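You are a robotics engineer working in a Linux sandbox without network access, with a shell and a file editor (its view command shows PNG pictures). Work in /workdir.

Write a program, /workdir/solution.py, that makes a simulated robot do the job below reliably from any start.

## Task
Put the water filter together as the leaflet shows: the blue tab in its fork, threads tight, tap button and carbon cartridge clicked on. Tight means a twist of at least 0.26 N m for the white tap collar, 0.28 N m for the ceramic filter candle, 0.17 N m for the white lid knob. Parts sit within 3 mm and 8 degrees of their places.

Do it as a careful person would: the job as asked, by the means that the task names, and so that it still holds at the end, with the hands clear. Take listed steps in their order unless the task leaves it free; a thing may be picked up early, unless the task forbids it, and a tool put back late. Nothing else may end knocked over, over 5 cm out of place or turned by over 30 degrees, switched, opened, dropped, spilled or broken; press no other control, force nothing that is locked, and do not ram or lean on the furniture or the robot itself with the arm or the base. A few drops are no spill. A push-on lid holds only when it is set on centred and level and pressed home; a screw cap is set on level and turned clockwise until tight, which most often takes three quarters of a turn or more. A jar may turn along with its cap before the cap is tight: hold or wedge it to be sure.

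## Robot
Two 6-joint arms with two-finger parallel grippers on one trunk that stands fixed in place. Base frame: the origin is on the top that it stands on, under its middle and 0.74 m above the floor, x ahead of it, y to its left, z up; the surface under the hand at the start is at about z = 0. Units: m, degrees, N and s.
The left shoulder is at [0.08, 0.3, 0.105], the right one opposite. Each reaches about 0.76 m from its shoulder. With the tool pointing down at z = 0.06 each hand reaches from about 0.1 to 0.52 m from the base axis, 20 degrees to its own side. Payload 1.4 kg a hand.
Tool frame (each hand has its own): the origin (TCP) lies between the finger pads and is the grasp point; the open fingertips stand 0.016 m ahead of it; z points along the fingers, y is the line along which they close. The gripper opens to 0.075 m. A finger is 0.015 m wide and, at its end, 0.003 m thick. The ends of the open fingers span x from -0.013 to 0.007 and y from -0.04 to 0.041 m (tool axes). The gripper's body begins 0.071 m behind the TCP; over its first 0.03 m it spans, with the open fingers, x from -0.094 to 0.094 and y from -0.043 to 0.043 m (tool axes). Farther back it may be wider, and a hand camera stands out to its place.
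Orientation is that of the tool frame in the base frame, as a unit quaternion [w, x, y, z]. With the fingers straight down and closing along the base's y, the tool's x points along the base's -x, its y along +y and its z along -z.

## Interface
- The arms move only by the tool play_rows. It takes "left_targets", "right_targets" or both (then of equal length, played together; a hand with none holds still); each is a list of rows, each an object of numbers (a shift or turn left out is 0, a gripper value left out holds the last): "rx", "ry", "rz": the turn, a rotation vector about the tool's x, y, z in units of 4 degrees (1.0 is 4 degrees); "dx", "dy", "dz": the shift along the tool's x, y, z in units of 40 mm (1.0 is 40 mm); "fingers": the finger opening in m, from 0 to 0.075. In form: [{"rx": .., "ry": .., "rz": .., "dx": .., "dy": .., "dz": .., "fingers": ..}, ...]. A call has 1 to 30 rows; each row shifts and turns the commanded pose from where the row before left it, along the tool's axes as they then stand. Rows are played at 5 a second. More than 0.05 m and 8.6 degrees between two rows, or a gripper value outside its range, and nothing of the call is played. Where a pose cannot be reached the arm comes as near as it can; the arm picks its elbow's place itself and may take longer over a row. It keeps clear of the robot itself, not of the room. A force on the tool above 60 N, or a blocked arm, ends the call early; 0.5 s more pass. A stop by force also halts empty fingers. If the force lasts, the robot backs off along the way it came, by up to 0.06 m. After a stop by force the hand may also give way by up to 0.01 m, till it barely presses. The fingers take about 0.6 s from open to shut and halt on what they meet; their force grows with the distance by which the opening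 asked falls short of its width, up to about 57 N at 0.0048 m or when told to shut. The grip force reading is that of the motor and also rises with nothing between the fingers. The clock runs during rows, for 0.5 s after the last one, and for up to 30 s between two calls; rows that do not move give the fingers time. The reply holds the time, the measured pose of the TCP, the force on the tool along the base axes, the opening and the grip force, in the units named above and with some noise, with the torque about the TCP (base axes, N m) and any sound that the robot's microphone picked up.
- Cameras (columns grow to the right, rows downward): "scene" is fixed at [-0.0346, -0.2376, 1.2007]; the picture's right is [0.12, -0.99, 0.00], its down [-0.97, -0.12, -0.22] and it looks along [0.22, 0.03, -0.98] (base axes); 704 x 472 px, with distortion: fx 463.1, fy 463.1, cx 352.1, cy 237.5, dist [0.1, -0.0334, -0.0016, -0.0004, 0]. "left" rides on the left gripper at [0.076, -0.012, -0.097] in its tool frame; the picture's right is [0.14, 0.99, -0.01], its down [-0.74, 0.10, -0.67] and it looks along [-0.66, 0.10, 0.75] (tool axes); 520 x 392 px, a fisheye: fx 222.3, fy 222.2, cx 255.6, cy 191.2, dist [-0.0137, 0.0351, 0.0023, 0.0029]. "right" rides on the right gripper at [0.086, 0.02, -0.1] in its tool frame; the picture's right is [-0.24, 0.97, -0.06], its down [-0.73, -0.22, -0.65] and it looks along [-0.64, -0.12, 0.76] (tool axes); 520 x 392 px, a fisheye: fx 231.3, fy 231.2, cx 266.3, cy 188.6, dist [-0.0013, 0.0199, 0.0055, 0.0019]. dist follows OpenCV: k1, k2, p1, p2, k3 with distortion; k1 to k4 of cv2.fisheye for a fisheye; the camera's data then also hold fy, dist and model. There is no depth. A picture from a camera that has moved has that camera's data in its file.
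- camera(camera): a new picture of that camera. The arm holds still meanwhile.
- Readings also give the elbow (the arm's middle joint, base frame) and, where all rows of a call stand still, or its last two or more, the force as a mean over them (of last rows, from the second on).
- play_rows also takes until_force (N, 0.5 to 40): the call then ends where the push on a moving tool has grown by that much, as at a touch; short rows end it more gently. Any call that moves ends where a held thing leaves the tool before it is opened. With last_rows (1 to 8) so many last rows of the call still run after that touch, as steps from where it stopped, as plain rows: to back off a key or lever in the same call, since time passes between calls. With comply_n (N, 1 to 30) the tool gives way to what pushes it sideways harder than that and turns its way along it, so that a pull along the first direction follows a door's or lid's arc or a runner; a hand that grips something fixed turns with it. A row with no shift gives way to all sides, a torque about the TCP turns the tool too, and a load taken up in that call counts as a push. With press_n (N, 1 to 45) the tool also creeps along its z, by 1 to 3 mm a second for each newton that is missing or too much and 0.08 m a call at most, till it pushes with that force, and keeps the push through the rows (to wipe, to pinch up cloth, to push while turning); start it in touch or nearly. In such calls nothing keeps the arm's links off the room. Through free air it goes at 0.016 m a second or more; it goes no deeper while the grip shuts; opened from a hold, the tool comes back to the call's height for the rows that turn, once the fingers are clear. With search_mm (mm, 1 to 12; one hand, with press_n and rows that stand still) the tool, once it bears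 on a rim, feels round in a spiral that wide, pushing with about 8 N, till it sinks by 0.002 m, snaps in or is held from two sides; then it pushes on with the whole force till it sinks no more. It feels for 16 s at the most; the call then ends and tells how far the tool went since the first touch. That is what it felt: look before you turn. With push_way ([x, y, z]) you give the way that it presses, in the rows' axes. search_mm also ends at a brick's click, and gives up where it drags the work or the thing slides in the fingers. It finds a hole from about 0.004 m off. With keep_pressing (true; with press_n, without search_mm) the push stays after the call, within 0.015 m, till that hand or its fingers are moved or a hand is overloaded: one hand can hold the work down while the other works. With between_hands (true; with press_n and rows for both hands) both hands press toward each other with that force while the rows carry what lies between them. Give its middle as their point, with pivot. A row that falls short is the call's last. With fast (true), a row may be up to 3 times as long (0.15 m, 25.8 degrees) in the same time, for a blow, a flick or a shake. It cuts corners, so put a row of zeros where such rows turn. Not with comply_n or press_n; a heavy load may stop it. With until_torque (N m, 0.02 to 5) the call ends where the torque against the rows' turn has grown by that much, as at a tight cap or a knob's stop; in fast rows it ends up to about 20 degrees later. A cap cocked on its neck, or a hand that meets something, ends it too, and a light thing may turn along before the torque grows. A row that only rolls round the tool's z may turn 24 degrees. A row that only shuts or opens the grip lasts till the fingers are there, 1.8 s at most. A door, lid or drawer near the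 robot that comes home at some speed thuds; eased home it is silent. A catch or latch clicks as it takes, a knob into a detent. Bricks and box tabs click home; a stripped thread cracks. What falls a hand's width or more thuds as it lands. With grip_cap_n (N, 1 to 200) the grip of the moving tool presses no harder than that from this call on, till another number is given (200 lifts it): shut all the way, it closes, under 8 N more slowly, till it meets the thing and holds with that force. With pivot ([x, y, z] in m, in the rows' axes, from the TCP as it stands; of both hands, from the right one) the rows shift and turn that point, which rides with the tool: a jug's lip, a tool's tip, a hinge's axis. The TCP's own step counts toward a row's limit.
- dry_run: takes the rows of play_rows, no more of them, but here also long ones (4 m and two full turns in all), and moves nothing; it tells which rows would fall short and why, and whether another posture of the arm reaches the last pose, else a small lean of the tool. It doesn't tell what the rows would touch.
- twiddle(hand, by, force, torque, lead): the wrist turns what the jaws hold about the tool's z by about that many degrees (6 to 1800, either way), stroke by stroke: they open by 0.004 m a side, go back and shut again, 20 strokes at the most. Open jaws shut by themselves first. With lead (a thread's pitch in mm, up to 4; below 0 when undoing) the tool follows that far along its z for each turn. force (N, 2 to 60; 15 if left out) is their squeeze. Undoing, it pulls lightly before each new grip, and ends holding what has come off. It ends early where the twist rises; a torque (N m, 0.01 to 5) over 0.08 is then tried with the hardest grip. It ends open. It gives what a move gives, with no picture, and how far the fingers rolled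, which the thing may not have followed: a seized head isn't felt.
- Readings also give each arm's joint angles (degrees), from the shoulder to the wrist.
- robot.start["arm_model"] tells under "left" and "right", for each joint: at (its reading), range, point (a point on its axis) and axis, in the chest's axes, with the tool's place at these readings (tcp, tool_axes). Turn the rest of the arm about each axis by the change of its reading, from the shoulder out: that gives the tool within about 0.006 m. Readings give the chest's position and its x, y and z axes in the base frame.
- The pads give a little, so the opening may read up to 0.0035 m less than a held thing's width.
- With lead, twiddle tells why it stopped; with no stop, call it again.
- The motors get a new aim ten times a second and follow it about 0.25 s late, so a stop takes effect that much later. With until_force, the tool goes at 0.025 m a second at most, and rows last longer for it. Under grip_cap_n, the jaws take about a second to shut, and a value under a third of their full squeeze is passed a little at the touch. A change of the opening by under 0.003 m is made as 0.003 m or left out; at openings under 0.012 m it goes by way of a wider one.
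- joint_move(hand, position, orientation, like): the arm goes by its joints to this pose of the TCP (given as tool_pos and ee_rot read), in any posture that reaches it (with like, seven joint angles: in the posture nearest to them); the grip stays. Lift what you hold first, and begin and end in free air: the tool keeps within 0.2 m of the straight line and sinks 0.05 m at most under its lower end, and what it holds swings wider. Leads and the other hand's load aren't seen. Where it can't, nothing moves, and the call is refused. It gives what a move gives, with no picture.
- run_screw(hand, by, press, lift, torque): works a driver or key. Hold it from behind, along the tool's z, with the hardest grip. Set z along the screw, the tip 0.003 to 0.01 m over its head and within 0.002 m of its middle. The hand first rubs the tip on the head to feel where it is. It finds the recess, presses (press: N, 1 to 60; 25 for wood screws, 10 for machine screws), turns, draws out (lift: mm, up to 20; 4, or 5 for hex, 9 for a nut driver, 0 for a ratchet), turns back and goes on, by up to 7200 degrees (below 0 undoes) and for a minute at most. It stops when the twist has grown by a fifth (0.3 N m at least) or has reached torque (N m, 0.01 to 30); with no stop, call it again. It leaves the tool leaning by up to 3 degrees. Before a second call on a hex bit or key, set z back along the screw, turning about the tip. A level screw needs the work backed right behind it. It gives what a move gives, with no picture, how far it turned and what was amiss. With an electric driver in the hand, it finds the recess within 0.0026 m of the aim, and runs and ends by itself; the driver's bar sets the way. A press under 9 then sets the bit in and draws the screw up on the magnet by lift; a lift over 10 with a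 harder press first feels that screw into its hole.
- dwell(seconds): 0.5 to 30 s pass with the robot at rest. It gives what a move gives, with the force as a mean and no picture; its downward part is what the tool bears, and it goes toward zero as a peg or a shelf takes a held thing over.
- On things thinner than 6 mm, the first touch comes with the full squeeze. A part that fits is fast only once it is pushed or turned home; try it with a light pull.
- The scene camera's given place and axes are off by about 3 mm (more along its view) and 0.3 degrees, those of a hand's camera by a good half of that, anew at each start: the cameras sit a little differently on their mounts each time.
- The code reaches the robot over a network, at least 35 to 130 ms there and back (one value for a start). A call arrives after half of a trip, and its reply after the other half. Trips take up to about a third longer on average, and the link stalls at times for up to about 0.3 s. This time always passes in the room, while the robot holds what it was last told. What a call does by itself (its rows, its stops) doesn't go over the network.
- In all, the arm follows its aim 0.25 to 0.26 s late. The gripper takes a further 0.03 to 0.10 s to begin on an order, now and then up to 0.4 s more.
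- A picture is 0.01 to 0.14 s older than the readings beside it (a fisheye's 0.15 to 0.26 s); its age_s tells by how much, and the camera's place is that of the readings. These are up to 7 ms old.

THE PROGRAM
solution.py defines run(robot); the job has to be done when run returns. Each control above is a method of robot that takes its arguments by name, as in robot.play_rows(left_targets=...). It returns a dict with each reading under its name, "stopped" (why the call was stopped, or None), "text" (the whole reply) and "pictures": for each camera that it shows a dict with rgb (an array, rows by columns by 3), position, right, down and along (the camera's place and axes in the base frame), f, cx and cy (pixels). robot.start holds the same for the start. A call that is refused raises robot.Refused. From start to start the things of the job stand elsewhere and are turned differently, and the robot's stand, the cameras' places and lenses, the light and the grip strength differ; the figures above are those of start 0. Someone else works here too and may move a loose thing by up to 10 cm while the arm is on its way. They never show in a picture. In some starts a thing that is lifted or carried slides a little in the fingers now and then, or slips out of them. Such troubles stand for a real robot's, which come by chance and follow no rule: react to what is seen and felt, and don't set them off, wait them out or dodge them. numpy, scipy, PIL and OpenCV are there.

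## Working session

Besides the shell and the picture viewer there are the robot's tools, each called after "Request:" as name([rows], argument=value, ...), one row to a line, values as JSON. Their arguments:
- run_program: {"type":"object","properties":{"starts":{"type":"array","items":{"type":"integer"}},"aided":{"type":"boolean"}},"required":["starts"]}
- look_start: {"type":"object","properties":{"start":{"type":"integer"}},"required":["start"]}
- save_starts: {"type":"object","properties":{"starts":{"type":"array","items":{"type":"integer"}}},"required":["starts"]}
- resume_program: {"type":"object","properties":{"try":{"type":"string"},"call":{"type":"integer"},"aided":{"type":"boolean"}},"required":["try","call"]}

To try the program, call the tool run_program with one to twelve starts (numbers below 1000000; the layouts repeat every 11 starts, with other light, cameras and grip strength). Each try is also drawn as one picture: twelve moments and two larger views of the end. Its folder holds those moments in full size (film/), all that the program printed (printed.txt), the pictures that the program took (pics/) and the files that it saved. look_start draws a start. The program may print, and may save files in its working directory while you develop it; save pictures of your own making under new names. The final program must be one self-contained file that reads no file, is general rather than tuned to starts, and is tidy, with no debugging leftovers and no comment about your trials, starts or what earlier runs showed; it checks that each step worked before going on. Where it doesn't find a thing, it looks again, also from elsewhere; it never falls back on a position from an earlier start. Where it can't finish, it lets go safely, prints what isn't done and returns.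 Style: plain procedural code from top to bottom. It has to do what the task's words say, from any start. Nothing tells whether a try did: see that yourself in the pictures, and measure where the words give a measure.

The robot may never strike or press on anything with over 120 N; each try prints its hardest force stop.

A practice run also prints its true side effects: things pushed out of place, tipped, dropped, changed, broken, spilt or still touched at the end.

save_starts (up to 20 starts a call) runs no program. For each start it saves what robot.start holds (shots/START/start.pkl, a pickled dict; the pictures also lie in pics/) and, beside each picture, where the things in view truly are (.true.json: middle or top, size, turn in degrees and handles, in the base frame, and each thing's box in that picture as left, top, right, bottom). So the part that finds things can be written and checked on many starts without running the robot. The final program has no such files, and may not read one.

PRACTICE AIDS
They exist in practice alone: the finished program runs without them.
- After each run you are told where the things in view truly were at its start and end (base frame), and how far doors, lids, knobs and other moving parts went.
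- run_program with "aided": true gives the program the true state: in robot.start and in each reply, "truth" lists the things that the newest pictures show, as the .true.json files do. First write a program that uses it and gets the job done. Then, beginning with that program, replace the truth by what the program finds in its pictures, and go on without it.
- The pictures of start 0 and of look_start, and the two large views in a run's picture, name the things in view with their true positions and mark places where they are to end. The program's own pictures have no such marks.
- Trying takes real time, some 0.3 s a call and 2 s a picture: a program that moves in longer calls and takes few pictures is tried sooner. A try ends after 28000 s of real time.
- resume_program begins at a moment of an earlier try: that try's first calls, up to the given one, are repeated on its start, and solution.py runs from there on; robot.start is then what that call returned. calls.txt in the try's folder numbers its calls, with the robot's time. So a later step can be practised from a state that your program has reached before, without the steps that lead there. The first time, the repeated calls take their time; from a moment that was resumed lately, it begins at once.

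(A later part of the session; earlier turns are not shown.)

```bash
cd /workdir && cat src/g_look.py src/h_scene.py
```

```text
# ---------------------------------------------------------------- looking with a hand's camera

LEAST, GOOD = 0.3, 0.5  # the agreement of a thing's edges at which it counts as seen, and as well seen


def snap(arm):
    """A view from the hand's camera, placed where the filter expects it."""
    view = prepare(cell.robot.camera(camera=arm.name)["pictures"][arm.name])
    view.arm, view.joints = arm, joints_of(arm, view.pose @ inv(arm.bracket))
    forget(slice(arm.block.stop - 6, arm.block.stop), PLAY_DOUBT)
    view.pose = true_tool(arm, view.joints) @ arm.mount
    return view


def screen_for(view, thing):
    """What may hide the thing from the view: the hands, their loads and the other things."""
    arm, tool = view.arm, view.pose @ inv(view.arm.mount)
    screen = placed(gripper_shape(arm.opening), tool) + arm_shape(other(arm))
    if arm.load and arm.load is not thing:
        screen += placed(arm.load.shape, tool @ arm.load.hold)
    return sum((placed(it.shape, it.pose) for it in standing() if it is not thing and norm((it.pose - tool)[:3, 3]) < 400), screen)


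def watch(thing, doubt):
    """Makes a loose thing the one in view, its place known only to within doubt."""
    cell.watched = thing
    forget(THING, [doubt, doubt, doubt * (1.0 if thing.lying else 0.6)])


def corrected(thing, change):
    """The thing's pose after this change of the filter's state."""
    x, y, turn = change[BASE] if thing is cell.base else change[THING] * (thing is cell.watched)
    place = thing.pose[:3, 3]
    return (shift(*place + (x, y, change[TABLE])) @ spin("z", turn) @ shift(*-place) @ thing.pose
            @ grow(1 + change[SIZE] / 100))


def best_fit(view, thing, pose, spreads):
    """Fits the thing with wider and wider spreads, till one fits well. Gives the fit and its spread's number."""
    screen, best, most = screen_for(view, thing), (None, None), 0.0
    for number, spread in enumerate(spreads):
        found = fit(view, thing.face, pose, spread, screen)
        merit = found.score - 0.007 * found.values @ found.values - 0.07 * number
        if found.score > LEAST + 0.05 * number and merit > max(most, LEAST - 0.1):
            best, most = (found, number), merit
        if most > GOOD - 0.04:
            break
    return best


def locate(view, thing):
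    """Fits a thing that rests on the table, and lets the filter learn from it. Gives the fit, or None."""
    forget(LOOKS, np.array([20, 30, 30]) / thing.face[0]["high"][0])
    arm, before = view.arm, cell.errors.copy()

    def seen(camera, where):
        return grow(1 / size_of(where)) @ inv(camera) @ where

    def expected(errors):
        size, *leans = errors[LOOKS]
        where = corrected(thing, errors - before) @ nudge([0, 0, 0, *leans, 0]) @ grow(1 + size / 100)
        return seen(true_tool(arm, view.joints, errors) @ arm.mount, where)

    back, place = inv(expected(before)), BASE if thing is cell.base else THING
    slopes = slopes_of(lambda errors: offset_of(back @ expected(errors)), before)
    slacks = [np.array([1, 1, 0.5]) * slack for slack in ((0, 4, 14) if thing is cell.base else (0, 14))]
    spreads = [np.linalg.cholesky(slopes @ cell.doubt @ slopes.T + slopes[:, place] * slack ** 2 @ slopes[:, place].T)
               for slack in slacks]
    found, number = best_fit(view, thing, thing.pose, spreads)
    if not found:
        return None
    loosen(place, slacks[number])
    gain = cell.doubt @ slopes.T @ inv(spreads[number].T)
    measured = offset_of(back @ seen(view.pose, found.pose))
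    for _ in range(3):
        missing = measured - offset_of(back @ expected(cell.errors))
        cell.errors = cell.errors + gain @ np.linalg.solve(spreads[number], missing)
    cell.doubt = cell.doubt - gain @ (np.eye(6) - found.doubt) @ gain.T
    view.pose = true_tool(arm, view.joints) @ arm.mount
    change = cell.errors - before
    growth = grow(1 + change[SIZE] / 100)
    cell.size *= growth[0, 0]
    for it in cell.things:
        it.pose, it.hold, it.grasped = corrected(it, change), it.hold @ growth, it.grasped @ growth
    return found


def see_base(arm):
    """Takes a picture and finds the filter in it. Gives the view."""
    view = snap(arm)
    if not locate(view, cell.base):
        raise Lost("the filter's base is not where it was seen")
    return view


def check_hold(view):
    """Fits the hand's load and notes how it sits in the fingers; it may have slid since it was grasped."""
    arm, thing = view.arm, view.arm.load
    tool = view.pose @ inv(arm.mount)
    axes, grip = thing.grasped[:3, :3].T / size_of(thing.grasped), apply(inv(thing.grasped), (0, 0, 6))
    ray = grip - apply(inv(thing.grasped), arm.mount[:3, 3])
    seeming = np.r_[ray * 0.25 / thing.face[0]["high"][0], 0, 0, 0]
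    spreads = []
    for slide in (1.0, 3.5):
        turns = axes * (1.0, 2.5 * slide, 1.0)
        spreads.append(np.c_[np.block([[axes * (1.2 * slide, 0.6, 1.2 * slide), np.cross(grip, np.radians(turns.T)).T],
                                       [np.zeros((3, 3)), turns]]), seeming])
    found, number = best_fit(view, thing, tool @ thing.grasped, spreads)
    if found:
        thing.hold = thing.grasped @ nudge(spreads[number][:, :6] @ found.values[:6])
        thing.grasped = thing.hold if number else thing.grasped
    return found


def new_thing(kind, pose, lying=False):
    """shape: all its bodies; face: those that it is recognised by; hold: its pose in the tool's axes while held."""
    cell.count += 1
    return SimpleNamespace(number=cell.count, kind=kind, shape=SHAPES[kind], face=SHAPES[kind], pose=pose, lying=lying,
                           hold=np.eye(4), grasped=np.eye(4), stopovers=0)


def calibrate(arm):
    """Looks at the base from several sides, so that the filter knows the arm's errors there."""
    park(other(arm))
    for swing, tilt, back, side in ((0, 35, 50, 0), (30, 20, 70, 50), (-35, 45, 40, -50), (0, 50, 130, 0), (0, 25, 20, 0)):
        middle = cell.base.pose[:3, 3]
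        heading = bearing(middle - arm.foot[:3, 3]) + swing * arm.side
        back += max(norm(middle - arm.foot[:3, 3]) - 520, 0)
        point = apply(shift(*middle) @ spin("z", heading), (-back, side * arm.side, 185))
        goals = np.array([tool_at(point, heading, tilt + more) for more in (0, 10, 20, 30)])
        good = merits(arm, goals, (0,), arm.opening, obstacles()) > 12
        if good.any():
            travel(arm, goals[good][0])
            see_base(arm)
    arm.calibrated = True


# ---------------------------------------------------------------- finding the things on the table

# Colours against the table's: brightness, red against blue, green, and roughness; and how far each may be off.
PLAIN = np.array([(-0.05, -0.01, 0.0, 0), (0.3, 0.08, 0.04, 9)])
WHITE = np.array([(0.2, 0.03, 0.0, 0), (0.22, 0.07, 0.04, 9)])
GREY = np.array([(-0.53, -0.07, 0.0, 0), (0.28, 0.09, 0.04, 9)])
MOTTLED = np.array([(-0.65, -0.04, 0.0, 0.42), (0.7, 0.1, 0.04, 0.12)])
BLACK = np.array([(-1.25, -0.12, 0.0, 0), (0.3, 0.12, 0.05, 9)])
HOLE = np.array([(-1.6, -0.2, 0.0, 0), (0.55, 0.3, 0.12, 9)])
BLUE = np.array([(-0.47, -0.96, -0.06, 0), (0.35, 0.25, 0.12, 9)])
MESH = np.array([(-0.42, -0.44, -0.03, 0), (0.4, 0.2, 0.06, 9)])
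GLASS = np.array([(-0.15, -0.15, 0.01, 0), (0.25, 0.12, 0.05, 9)])
RED = np.array([(-0.55, 0.42, -0.12, 0), (0.3, 0.22, 0.07, 9)])
CLAY = np.array([(0.12, 0.27, 0.02, 0), (0.25, 0.1, 0.04, 9)])
# For each kind: how many there are, the least agreement of its edges and of its colours, its circles
# (radius, height) that show from above, and circles of colour. The kinds that are hardest to mistake come first.
MARKS = {
    "lid": (1, 0.4, 0.45, [(86.8, 10)], [(35, 18, BLUE), (72, 14, BLUE)]),
    "deck": (1, 0.35, 0.6, [(79.9, 18.4), (87, 10)], [(25, 18.4, WHITE), (65, 18.4, WHITE)]),
    "base": (1, 0.42, 0.5, [(84.1, 44.9), (32, 51.3), (83.8, 120.3)], [(82, 85, GLASS)]),
    "tank": (1, 0.42, 0.5, [(83.4, 116.4), (83.4, 0)], [(82, 58, GLASS)]),
    "sleeve": (3, 0.5, 0.65, [(22.9, 69), (20.2, 69)], [(7, 69, HOLE), (21.5, 69, MESH)]),
    "washer": (3, 0.6, 0.65, [(16.8, 3), (5.9, 3)], [(11.5, 4.5, BLACK), (1, 2, GREY), (24, 0, PLAIN)]),
    "seal": (1, 0.45, 0.65, [(14.9, 3), (10.8, 3)], [(12.8, 4.6, RED), (22, 0, PLAIN)]),
    "button": (1, 0.65, 0.65, [(13.4, 14.6)], [(2, 18, BLUE), (8, 17, BLUE), (28, 0, PLAIN)]),
    "candle": (3, 0.3, 0.55, [], [(4, 37, CLAY), (14, 28, CLAY), (58, 0, PLAIN)]),
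    "collar": (1, 0.65, 0.65, [(15.8, 20.3), (5.2, 20.3)], [(11, 20.3, WHITE), (1, 20.3, HOLE)]),
    "mineral": (1, 0.55, 0.65, [(27.3, 30.6), (12.4, 38)], [(20, 30.6, WHITE), (5, 39.3, WHITE)]),
    "knob": (1, 0.6, 0.65, [(17.3, 24.8)], [(2, 28.5, WHITE), (7, 28, WHITE), (12, 27, WHITE), (34, 0, PLAIN)]),
    "carbon": (1, 0.22, 0.6, [(26.8, 28.4)], [(8, 29.6, MOTTLED), (20, 29.6, MOTTLED), (40, 20, PLAIN)]),
    "spindle": (1, 0.2, 0.65, [(9.3, 38)], [(0, 14, GREY), (0, 26, GREY), (5, 38, GREY), (0, 52, GREY), (19, 30, PLAIN)]),
}
LYING = shift(z=18.7) @ spin("y", 90) @ shift(z=-44)  # a candle on its side


def silhouette(view, shape, margin=2):
    """The pixels that the shape covers."""
    mask = np.zeros_like(view.valid)
    for body in shape:
        points = apply(inv(view.pose) @ body["pose"], body["points"])
        if points[:, 2].min() > 5:
            cv2.fillConvexPoly(mask, cv2.convexHull(to_pixels(view, points).clip(-999, 1999).astype(np.int32)), 1)
    return ndimage.binary_dilation(mask, iterations=margin)


def cover(view, shape):
    """Leaves out what the shape hides."""
    view.valid[silhouette(view, [body for body in shape if not body["clear"]])] = 0
    view.field *= view.valid[..., None]


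def from_above(view, image, height=0):
    """The image laid on the table's map, as if all in it were at this height."""
    height = 4 * round(height / 4)
    if height not in view.levels:
        view.levels[height] = to_pixels(view, apply(inv(view.pose), MAP + (height + cell.errors[TABLE]) * UP))
    return sample(image, view.levels[height])


def overview(view):
    """Readies a view for searching: leaves out the robot and takes the colours against the table's."""
    view.levels = {}
    cover(view, arm_shape(cell.arms[0]) + arm_shape(cell.arms[1]) + STAND)
    worktop = (from_above(view, view.valid) > 0) & (np.abs(MAP[..., :2] - (320, 0)) < (300, 650)).all(-1)
    columns, rows = view.levels[0][worktop][::7].T.astype(int)
    v, u = (np.indices(view.valid.shape).T - (rows.mean(), columns.mean())).T.clip(-0.55 * view.f, 0.55 * view.f) / view.f
    terms, shades = np.stack([u * 0 + 1, u, v, u * u, u * v, v * v], -1), np.log(view.rgb + 0.02)
    factors = np.r_[[np.median(shades[rows, columns], 0)], np.zeros((5, 3))]
    for within in (0.3, 0.2, 0.15, 0.1):
        plain = np.abs(shades[rows, columns] - terms[rows, columns] @ factors - within / 4).max(1) < within
        some = terms[rows[plain], columns[plain]]
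        factors = np.linalg.solve(some.T @ some + np.diag([1e-6, 1, 1, 3, 3, 3]), some.T @ shades[rows[plain], columns[plain]])
    rgb = view.rgb / np.exp(terms @ factors)
    grey = rgb.mean(2) + 0.15
    bright = np.log(grey - 0.05) - 0.08
    rough = np.sqrt(np.abs(ndimage.gaussian_filter(bright ** 2, 2.5) - ndimage.gaussian_filter(bright, 2.5) ** 2))
    view.tone = np.float32(np.stack([bright, (rgb[..., 0] - rgb[..., 2]) / grey, (rgb[..., 1] - rgb.mean(2)) / grey, rough], -1))
    sharp = gradients(np.float32(rgb))[0] > 0.07 ** 2
    view.busy = sharp | (np.abs(ndimage.gaussian_filter(view.tone[..., :3], (1, 1, 0)) - (-0.3, -0.03, 0)) > (0.5, 0.15, 0.07)).any(-1)
    return view


def like(tones, valid, colour):
    """How well the tones agree with the colour, from 0 to 1."""
    return np.float32(np.where(valid, np.exp(-0.25 * (((tones - colour[0]) / colour[1]) ** 2).sum(-1)), 0.4))


def ring_means(image, radius):
    """The image's mean on a circle round each place of the map; of an edge field, what runs along the circle."""
    count = int(radius / PITCH) + 3
    offsets = PITCH * (np.arange(-count, count + 1)[:, None] * 1j + np.arange(-count, count + 1))
    ring = np.exp(-0.5 * ((np.abs(offsets) - radius) / 1.2) ** 2)
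    if image.ndim == 2:
        return cv2.filter2D(image, -1, ring / ring.sum())
    kernel = ring / ring.sum() * np.exp(2j * np.angle(offsets))
    return cv2.filter2D(image[..., 0], -1, kernel.real) + cv2.filter2D(image[..., 1], -1, kernel.imag)


def likeness(view, kind, size):
    """For each place of the map, how much it looks like a thing of this kind."""
    rings, colours = MARKS[kind][3:]
    edges = [ring_means(edge_field(from_above(view, view.image, z), from_above(view, view.valid, z), view.noise), r * size)
             for r, z in rings]
    shades = [ring_means(from_above(view, like(view.tone, view.valid, colour), z), r * size) for r, z, colour in colours]
    return 1.5 * np.abs(np.prod(shades, 0)) ** (1 / len(shades)) + sum(edges) / max(len(edges), 1)


def colour_match(view, kind, pose):
    """How well the colours agree with a thing of this kind at the pose, or at each of a stack."""
    marks = [(circle(radius, height, 12), colour) for radius, height, colour in MARKS[kind][4]]
    if kind == "candle":
        marks = [(np.array([(-10, y, z) for y in across for z in along]), colour) for across, along, colour
                 in (((-11, 0, 11), (20, 32, 44, 56, 68), CLAY), ((-7, 7), (7, 84), WHITE))]
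    if kind == "deck":
        marks.append((circle(5, 12, 4) + (99, 0, 0), BLUE))
    spots = [(to_pixels(view, apply(inv(view.pose) @ pose, points)), colour) for points, colour in marks]
    shades = [like(sample(view.tone, at), sample(view.valid, at), colour).mean(-1) for at, colour in spots]
    return np.prod(shades, 0) ** (1 / len(shades))


def candidates(view, kind):
    """The places that look most like a thing of this kind: each the agreement of edges and colours, and the pose."""
    shape, alike, found = SHAPES[kind], likeness(view, kind, cell.size), []
    best = alike.max()
    while len(found) < 5 and alike.max() > best - 0.6:
        place = MAP[np.unravel_index(alike.argmax(), alike.shape)]
        alike[norm(MAP - place) < 1.3 * shape[0]["high"][0] + 12] = -9
        poses = shift(*place + cell.errors[TABLE] * UP) @ spin("z", np.arange(0.0, 360.0, 5.0)) @ grow(cell.size)
        spread = np.eye(6)[:, (0, 1, 5)] * (2.5, 2.5, 3)
        if kind == "candle":
            poses = np.concatenate([shift(x, y) @ poses[:36] for x in range(-18, 19, 4) for y in range(-18, 19, 4)])
            pose = poses[colour_match(view, kind, poses @ LYING).argmax()]
            poses, spread = pose @ spin("z", np.array([0, 180])) @ LYING, np.eye(6)[:, (1, 2, 3)] * (3, 4, 5)
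        elif kind == "deck":
            poses = poses[[colour_match(view, kind, poses).argmax()]]
        elif kind == "base":
            poses = poses[np.argsort([agreement(view, visible_edges(view, shape[2:], pose, []), pose) for pose in poses])[-3:]]
        else:
            poses, spread = poses[:1], spread[:, :2]
        fitted = max((fit(view, shape, pose, spread, []) for pose in poses), key=lambda fitted: fitted.score)
        found.append((fitted.score, colour_match(view, kind, fitted.pose), fitted.pose))
    return found


def size_seen(views):
    """The size of the parts against their shapes, from the large round ones."""
    sizes = np.arange(0.82, 1.13, 0.02)
    merits = [sum(likeness(view, kind, size).max() for kind in ("lid", "tank") for view in views) for size in sizes]
    return np.average(sizes, weights=np.exp(15 / len(views) * (np.array(merits) - max(merits))))


def footprint(thing):
    radius = 18 if thing.lying else thing.shape[0]["high"][0]
    return apply(thing.pose, (0, 0, 44 * thing.lying))[:2], radius * size_of(thing.pose)


def find_thing(views, kind):
    """The likeliest further thing of this kind that shows in the views, or None."""
    found = sorted((each for view in views for each in candidates(view, kind)), key=lambda each: -each[0] - each[1])
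    for score, colour, pose in found:
        thing = new_thing(kind, pose, kind == "candle")
        middle, radius = footprint(thing)
        taken = standing() + [it for it in cell.mistaken if it.kind == kind]
        apart = all(norm(middle - footprint(it)[0]) > 0.8 * (radius + footprint(it)[1]) for it in taken)
        if score > MARKS[kind][1] and colour > MARKS[kind][2] and apart and distances(cell.clutter[1:], np.r_[middle, 0]) > 0:
            return thing


def missing(kind):
    return MARKS[kind][0] - cell.fitted.count(kind) - sum(it.kind == kind for it in cell.things)


def find_things(views):
    """Adds the missing things that show in the views, and maps what else stands on the table."""
    cell.size, cell.clutter = cell.size or size_seen(views[-1:]), []
    for thing in standing():
        cover(views[-1], placed(thing.shape, thing.pose))
    for kinds in (list(MARKS)[:4], list(MARKS)[4:]):
        for kind in kinds:
            while missing(kind) > 0 and (thing := find_thing(views, kind)):
                cell.things.append(thing)
                for view in views:
                    cover(view, placed(thing.shape, thing.pose))
        map_clutter(views)


def map_clutter(views):
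    """Maps what is not bare table in any view that shows it: low things, and large bright ones that stand tall."""
    def morphed(area, operation, width):
        disc = cv2.getStructuringElement(cv2.MORPH_ELLIPSE, (int(width / PITCH) | 1,) * 2)
        return cv2.morphologyEx(np.uint8(area), operation, disc) > 0

    known = sum((placed(thing.shape, thing.pose) for thing in standing()), [])
    seen, bare, bright = (np.zeros(MAP.shape[:2], bool) for _ in range(3))
    for view in views:
        shows = from_above(view, view.valid * ~silhouette(view, known, 4)) > 0
        busy = shows & (from_above(view, np.uint8(view.busy)) > 0)
        bright |= busy & (from_above(view, view.tone)[..., 0] > 0)
        seen, bare = seen | shows, bare | shows & ~morphed(busy, cv2.MORPH_CLOSE, 18)
    low = morphed(morphed(seen & ~bare, cv2.MORPH_OPEN, 16), cv2.MORPH_ERODE, 6)
    tall = morphed(bright & ~bare & (MAP[..., 0] > 450), cv2.MORPH_CLOSE, 60)
    tall &= morphed(morphed(tall, cv2.MORPH_OPEN, 110), cv2.MORPH_DILATE, 50)
    cell.clutter = [heap(low, 45), heap(tall, 290, 0.2)]
    cell.bare = ~low & ~tall & (from_above(views[0], np.ones_like(views[0].valid)) > 0)


def scene_view():
    picture = cell.robot.camera(camera="scene")["pictures"]["scene"]
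    return overview(prepare(picture))


def survey(kinds, views=()):
    """Finds all things anew, with the arms swung aside; looks again from elsewhere while one of these kinds is missing."""
    views = list(views)
    for heading, out, height in ((105, 270, 250), (135, 400, 260), (35, 270, 250)):
        for arm in cell.arms:
            if heading > 105:
                travel(arm, arm.foot @ spin("z", heading * arm.side) @ tool_at((270, 0, 250), 0, 40))
            travel(arm, arm.foot @ spin("z", heading * arm.side) @ tool_at((out, 0, height), 0, 40))
        views.append(scene_view())
        if heading == 105:
            cell.things = [arm.load for arm in cell.arms if arm.load] + ([cell.base] if cell.fitted else [])
            if cell.fitted:
                find_base(views[-1])
        find_things(views)
        if not any(missing(kind) for kind in kinds):
            break
    if not cell.fitted:
        cell.base = next((thing for thing in cell.things if thing.kind == "base"), None)
        forget(BASE, [8, 8, 2])


def find_base(view):
    """Finds the partly built filter again if it has been moved."""
    base = cell.base
    near, far = (fit(view, base.shape, base.pose, np.eye(6)[:, (0, 1, 5)] * spread, []) for spread in ((7, 7, 1), (45, 45, 8)))
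    if far.score > near.score + 0.08:
        base.pose = far.pose
        forget(BASE, [8, 8, 2])
```

```bash
cd /workdir && cat src/i_plan.py src/j_hands.py
```

```text
# ---------------------------------------------------------------- choosing an arm and a grasp

def part(seat, rim, rests, height, depth, width, tilts, squeeze, aside=0.0):
    """seat: its height in the filter; rim: the height that it has to clear on its way down; rests: how far above
    its seat it may stay before it is pushed or screwed home. The fingers pinch it at this height, depth beyond the
    tool's point, where it has this width, with this squeeze; tilts: the hand's least, best and greatest tilt."""
    return SimpleNamespace(seat=seat, rim=rim, rests=rests, height=height, depth=depth, width=width, squeeze=squeeze,
                           tilts=np.arange(tilts[0], tilts[2] + 1.0, 4), tilt=tilts[1], aside=aside)


PARTS = {
    "seal": part(71.5, 88.7, 14, 3.4, 13, 29.8, (0, 20, 40), 0),
    "spindle": part(53.2, 88.7, 0, 50, 8, 9.6, (0, 20, 52), 25),
    "collar": part(77.8, 113.4, 4.5, 11, 10, 31.6, (0, 20, 40), 40),
    "button": part(104, 113.4, 4, 8, 10, 26.8, (0, 20, 40), 40),
    "mineral": part(46.5, 51.3, 0, 36, 11, 24.8, (-8, 10, 32), 30),
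    "carbon": part(76.6, 85.8, 7, 18, 7, 53.6, (-8, 10, 32), 40),
    "deck": part(112.9, 127.5, 0, 33, 6, 16.8, (12, 30, 60), 57),
    "washer": part(132.2, 150.6, 0, 3.4, 13, 33.6, (8, 25, 44), 14),
    "candle": part(138, 150.6, 6, 55, 4, 37.4, (58, 64, 86), 40),
    "candle's top": part(138, 231, 0, 90, 8, 28.4, (20, 45, 68), 57),
    "sleeve": part(131.3, 231, 0, 55, 6, 45.8, (32, 45, 68), 8),
    "tank": part(125.2, 231, 0, 107, 7, 2.1, (36, 55, 72), 57, 82.3),
    "lid": part(234.7, 241.6, 0, 29, 10, 23, (24, 40, 60), 57),
    "knob": part(269.8, 281.2, 8, 21, 8, 34.6, (28, 45, 60), 40),
}
TURNS = np.arange(-180.0, 180.0, 10.0)
ROLLS = np.array([0.0, -12, 12, -24, 24])  # the turns of a grasp round a candle that lies
HOVER = 36.0  # the hand looks at a thing from this far above its grasp


def grasp_of(kind, pose, turn, tilt, way=0):
    """The tool pose for this grasp; a stack of them for an array of turns.
    way: how the hand is turned against a candle that lies; 180 takes the other side of the tank's wall."""
    spec, lying = PARTS[kind], lean(pose) > 45
    pinch = pose @ shift(z=spec.height) @ spin("x", 0 if spec.aside else way) @ spin("z", turn)
    pinch = pinch @ shift(y=-spec.aside if way else spec.aside) @ grow(1 / size_of(pose))
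    hand = pinch @ spin("y", -tilt) @ DOWN @ shift(-0.35 * spec.depth * np.clip(tilt / 15, -1, 1), 0, -spec.depth)
    hand[..., :3, 3] -= lying * np.abs(turn)[..., None] / 3.2 * hand[..., :3, 2]
    return hand


def open_width(kind, way=0):
    return min(PARTS[kind].width * cell.size + (30 if way % 180 else 16), 75.0)


def merits(arm, tools, lifts, opening, around):
    """How good each tool pose is, reached from so far above; -inf where it does not do."""
    joints = np.array([joints_for(arm, shift(z=lift) @ tools) for lift in lifts])
    margin = joint_margin(joints).min(0)
    able, gap = margin > 2, np.full(margin.shape, ROOM)
    for level in joints:
        if able.any():
            gap[able] = np.minimum(gap[able], clearance(arm, level[able], opening, around))
            able &= gap > 1.5
    merit = np.minimum(gap, 12) + 0.6 * np.minimum(margin, 14) - 0.025 * norm(joints[0, ..., 4:] - (90, 0))
    return np.where(able, merit, -np.inf)


def stroke_merits(merit):
    """For each turn (last axis), how good the clockwise stroke that begins there is, and how far it can go."""
    following = np.minimum.accumulate([np.roll(merit, k, -1) for k in range(13)])
    worth = np.moveaxis(np.minimum(following, 3 * following - 26), 0, -1)[..., 3:] + 1.2 * np.arange(3, 13) - 12
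    return worth.max(-1), 10.0 * (worth.argmax(-1) + 3)


def grasps(thing, pose, lifts, tilts, ways, turns):
    """The merits of the grasps of the thing at this pose, by arm, way, tilt and turn."""
    around, found = obstacles(thing), []
    for way in ways:
        tools = np.array([grasp_of(thing.kind, pose, turns, tilt, way) for tilt in tilts])
        found.append([merits(arm, tools, lifts, open_width(thing.kind, way), around) - 5 * bool(way % 180) for arm in cell.arms])
    return np.swapaxes(found, 0, 1) - 0.15 * np.abs(turns) * (lean(pose) > 45)


def planner(thing, known, seated):
    """A function that gives the best plan to carry the thing with one grasp between the known pose and another.
    With seated, the known pose is the thing's seat and ends the way; else it is where the way begins."""
    spec = PARTS[thing.kind]
    tilts = spec.tilts if seated else np.arange(46.0, 127, 6) if thing.lying else np.arange(-32.0, 65, 4)
    ways = (0, 180) if spec.aside else (0, 180, 24, -24, 156, 204) if thing.lying and not seated else (0,)
    pick_turns, put_turns = ROLLS if thing.lying else TURNS, ROLLS[:1] if thing.lying and not seated else TURNS
    top = (spec.rim - spec.seat) * cell.size + 14
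    at_known = grasps(thing, known, *(((3, top / 2, top), tilts, ways, put_turns) if seated else
                                      ((0, HOVER), tilts, ways, pick_turns)))
    at_known, strokes = stroke_merits(at_known) if seated and thing.kind in TWISTS else (at_known, None)
    able = at_known > -np.inf
    some = np.ix_((0, 1), able.any((0, 2, 3)), able.any((0, 1, 3)))
    ways, tilts, at_known = np.array(ways)[some[1].ravel()], tilts[some[2].ravel()], at_known[some]

    def plan(pose):
        at_pose = grasps(thing, pose, (0, HOVER), tilts, ways, pick_turns if seated else put_turns)
        picks, puts = (at_pose, at_known) if seated else (at_known, at_pose)
        pick, put = picks[..., :, None], puts[..., None, :]
        merit = np.minimum(pick, put) + 0.2 * pick + 0.5 * put - 0.12 * np.abs(tilts - spec.tilt)[:, None, None]
        if thing.kind == "deck":
            merit = np.where(np.eye(len(TURNS), dtype=bool), merit, -np.inf)
        arm, way, tilt, i, j = np.unravel_index(merit.argmax(), merit.shape)
        if merit.max() > -np.inf:
            return SimpleNamespace(arm=cell.arms[arm], way=ways[way], tilt=tilts[tilt], pick=pick_turns[i], put=put_turns[j],
                                   stroke=strokes is not None and strokes[some][arm, way, tilt, j], merit=merit.max())

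    return plan if able.any() else lambda pose: None


def free_places(thing):
    """Poses on the bare table where the thing could be set down between the arms, the likeliest first."""
    radius = (50 if thing.lying else 100 if thing.kind == "deck" else thing.shape[0]["high"][0]) * cell.size
    bare = cv2.distanceTransform(np.uint8(cell.bare), cv2.DIST_L2, 5)[::10, ::10] * PITCH
    places = MAP[::10, ::10] + cell.errors[TABLE] * UP
    others = [it for it in cell.things if it is not thing]
    gaps = [norm(places[..., :2] - footprint(it)[0]) - footprint(it)[1] - 30 * (it.lying or it is cell.base) for it in others]
    room = np.min([bare] + gaps + [distances(STAND, places + 20 * UP, 200.0)], 0) - radius
    reach = np.max([norm(places - arm.foot[:3, 3]) for arm in cell.arms], 0)
    merit = np.where((room > 14) & (places[..., 0] > 120), np.minimum(room, 60) - 0.3 * reach, -np.inf)
    while merit.max() > -np.inf:
        place = places[np.unravel_index(merit.argmax(), merit.shape)]
        merit[norm(places - place) < 55] = -np.inf
        for turn in range(0, 360, 45) if thing.lying or thing.kind == "deck" else (0,):
            yield shift(*place) @ spin("z", turn) @ grow(cell.size) @ (LYING if thing.lying else np.eye(4))


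def stopovers(thing, to_seat):
    """Ways to the seat by a place where the thing is set down: each its merit, the thing, the first plan and that place."""
    from_here, best = planner(thing, thing.pose, False), -np.inf
    for count, pose in enumerate(free_places(thing)):
        first = from_here(pose)
        second = first and to_seat(pose)
        if second:
            merit = 0.6 * min(first.merit, second.merit) + 0.2 * (first.merit + second.merit) - 8
            best = max(best, merit)
            yield merit, thing, first, pose
        if count > 200 or best + count / 6 > 20:
            break


def next_carry(kind, goal):
    """The best next move of a part of this kind toward the goal: the thing, the plan and the stopover if it needs one."""
    loose = [(thing, planner(thing, goal, True)) for thing in cell.things if thing.kind == kind]
    ways = [(plan.merit, thing, plan, None) for thing, to_seat in loose if (plan := to_seat(thing.pose))]
    if not any(way[0] > 15 for way in ways):
        ways += [way for thing, to_seat in loose if thing.stopovers < 2 for way in stopovers(thing, to_seat)]
    if not ways:
        raise Trouble(f"no hand can bring the {kind} to its place")
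    return max(ways, key=lambda way: way[0])[1:]


def best_hand(tools, tilts, lifts, opening, strokes):
    """The best arm, tilt and turn for work at the tool poses tools(turn, tilt), and how far it can turn from there."""
    found, around = [], obstacles(cell.base) + placed(cell.built, cell.base.pose)
    for arm in cell.arms:
        near = norm(true_tool(arm)[:3, 3] - tools(0, tilts[0])[:3, 3]) < 120
        merit = merits(arm, np.array([tools(TURNS, tilt) for tilt in tilts]), lifts, opening, around)
        merit, stroke = stroke_merits(merit) if strokes else (merit, np.zeros(merit.shape))
        merit += 5 * near - 0.1 * np.abs(np.array(tilts) - 20)[:, None]
        i, j = np.unravel_index(merit.argmax(), merit.shape)
        found.append((merit[i, j], arm, tilts[i], TURNS[j], stroke[i, j]))
    best = max(found, key=lambda each: each[0])
    if best[0] == -np.inf:
        raise Trouble("no hand gets there")
    return best[1:]


def seat_of(kind, stud=0):
    """Where a part belongs, in the base's axes."""
    if kind in ("seal", "spindle", "collar", "button"):
        return shift(0, TAP_Y, PARTS[kind].seat)
    if kind in ("washer", "candle", "sleeve"):
        return shift(*cell.studs[stud], PARTS[kind].seat)
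    return shift(z=PARTS[kind].seat)


# ---------------------------------------------------------------- picking up and setting down

def push_way(arm, way=-UP):
    """This direction of the room in the axes of the arm's rows."""
    here, there = links(arm, joints_for(arm, np.array([shift(*way * step) @ true_tool(arm) for step in (0, 10)])))[3]
    step = (inv(here) @ there)[:3, 3]
    return (step / norm(step)).tolist()


def press(arm, force, rows=5, way=-UP, **options):
    """Pushes with this force. Gives how far the hand sank."""
    before = true_tool(arm)[2, 3]
    play(arm, [row()] * rows, press_n=force, push_way=push_way(arm, way), **options)
    return before - true_tool(arm)[2, 3]


def lower(arm, goal, force=4):
    """Lets the hand down gently to the goal's height, or till it rests. Gives how far above the goal it ends."""
    for _ in range(6):
        left = true_tool(arm)[2, 3] - goal[2, 3]
        rows = int(np.clip(left / 2 + 3, 4, 30))
        sunk = press(arm, force, rows)
        if left - sunk < 0.5 or sunk < 0.2 * rows:
            break
    return true_tool(arm)[2, 3] - goal[2, 3]


def grip(arm, kind, squeeze, askew=False):
    """Shuts the fingers on a part; with no squeeze, only a little beyond its width."""
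    width = PARTS[kind].width * cell.size
    if squeeze:
        set_fingers(arm, 0, 3, grip_cap_n=squeeze)
    else:
        set_fingers(arm, width - 1.0, 3, grip_cap_n=200)
    if not width - 6 < arm.opening < width + (22 if askew else 4):
        raise Trouble(f"the fingers missed the {kind}")


def go_above(thing, plan):
    """Takes the hand above its grasp, by eye. Tells whether the thing lies as the plan took it to."""
    arm, planned = plan.arm, thing.pose

    def above(height):
        return shift(z=height) @ grasp_of(thing.kind, thing.pose, plan.pick, plan.tilt, plan.way)

    park(other(arm))
    travel(arm, above(HOVER), open_width(thing.kind, plan.way))
    watch(thing, 8)
    for _ in range(4):
        if not locate(snap(arm), thing):
            cell.mistaken.append(thing)
            raise Lost(f"the {thing.kind} is not where it was seen")
        off = offset_of(inv(planned) @ thing.pose)
        if norm(off[:3]) > (16 if plan.merit > 20 else 6) or norm(off[3:]) > 8:
            return False
        if norm(true_tool(arm)[:2, 3] - above(0)[:2, 3]) < 4:
            break
        move(arm, above(HOVER * 0.8))
    return True


def take(thing, plan):
    """Goes down on the thing from above it, grips it and lifts it."""
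    arm, spec = plan.arm, PARTS[thing.kind]
    grasp = grasp_of(thing.kind, thing.pose, plan.pick, plan.tilt, plan.way)
    thin = spec.height < 5
    move(arm, shift(z=4 * thin) @ grasp, 8.0)
    settle(arm, shift(z=4 * thin) @ grasp, 0.8)
    off = offset_of(inv(true_tool(arm)) @ shift(z=4 * thin) @ grasp)
    if thin:
        lower(arm, grasp, 3)
    thing.hold = nudge(off * (1, 0, 1 - thin, 0, 1, 0)) @ inv(grasp) @ thing.pose @ spin("z", plan.pick)
    thing.grasped = thing.hold = thing.hold @ spin("z", -plan.pick * (thing.kind == "deck"))
    grip(arm, thing.kind, spec.squeeze, plan.way % 180)
    arm.load = thing
    rise(arm, HOVER)


def let_go(arm, height=HOVER):
    set_fingers(arm, arm.opening + 13, 3)
    arm.load = None
    rise(arm, height)


def set_down(arm, pose, turn):
    """Sets the load down on the table at this pose, with the hand at this turn round it."""
    thing = arm.load
    for _ in range(2):
        goal = pose @ spin("z", turn * (thing.kind != "deck")) @ inv(thing.hold)
        travel(arm, shift(z=25) @ goal)
        before = thing.hold
        check_hold(snap(arm))
        if norm(offset_of(inv(before) @ thing.hold)) < 4:
            break
    lower(arm, shift(z=-5) @ goal)
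    thing.pose, thing.stopovers = pose, thing.stopovers + 1
    let_go(arm)
    watch(thing, 12 if thing.lying else 3)
    locate(snap(arm), thing)


def fetch(kind, goal):
    """Picks up a part of this kind so that it can be put at the goal, by way of a stopover if need be."""
    for _ in range(8):
        if not any(thing.kind == kind for thing in cell.things):
            raise Lost(f"no {kind} is to be seen")
        thing, plan, stopover = next_carry(kind, goal)
        if stopover is None and not plan.arm.calibrated:
            calibrate(plan.arm)
        if go_above(thing, plan):
            take(thing, plan)
            if stopover is None:
                return plan
            set_down(plan.arm, stopover, plan.put)
    raise Trouble(f"the {kind} cannot be picked up")
```

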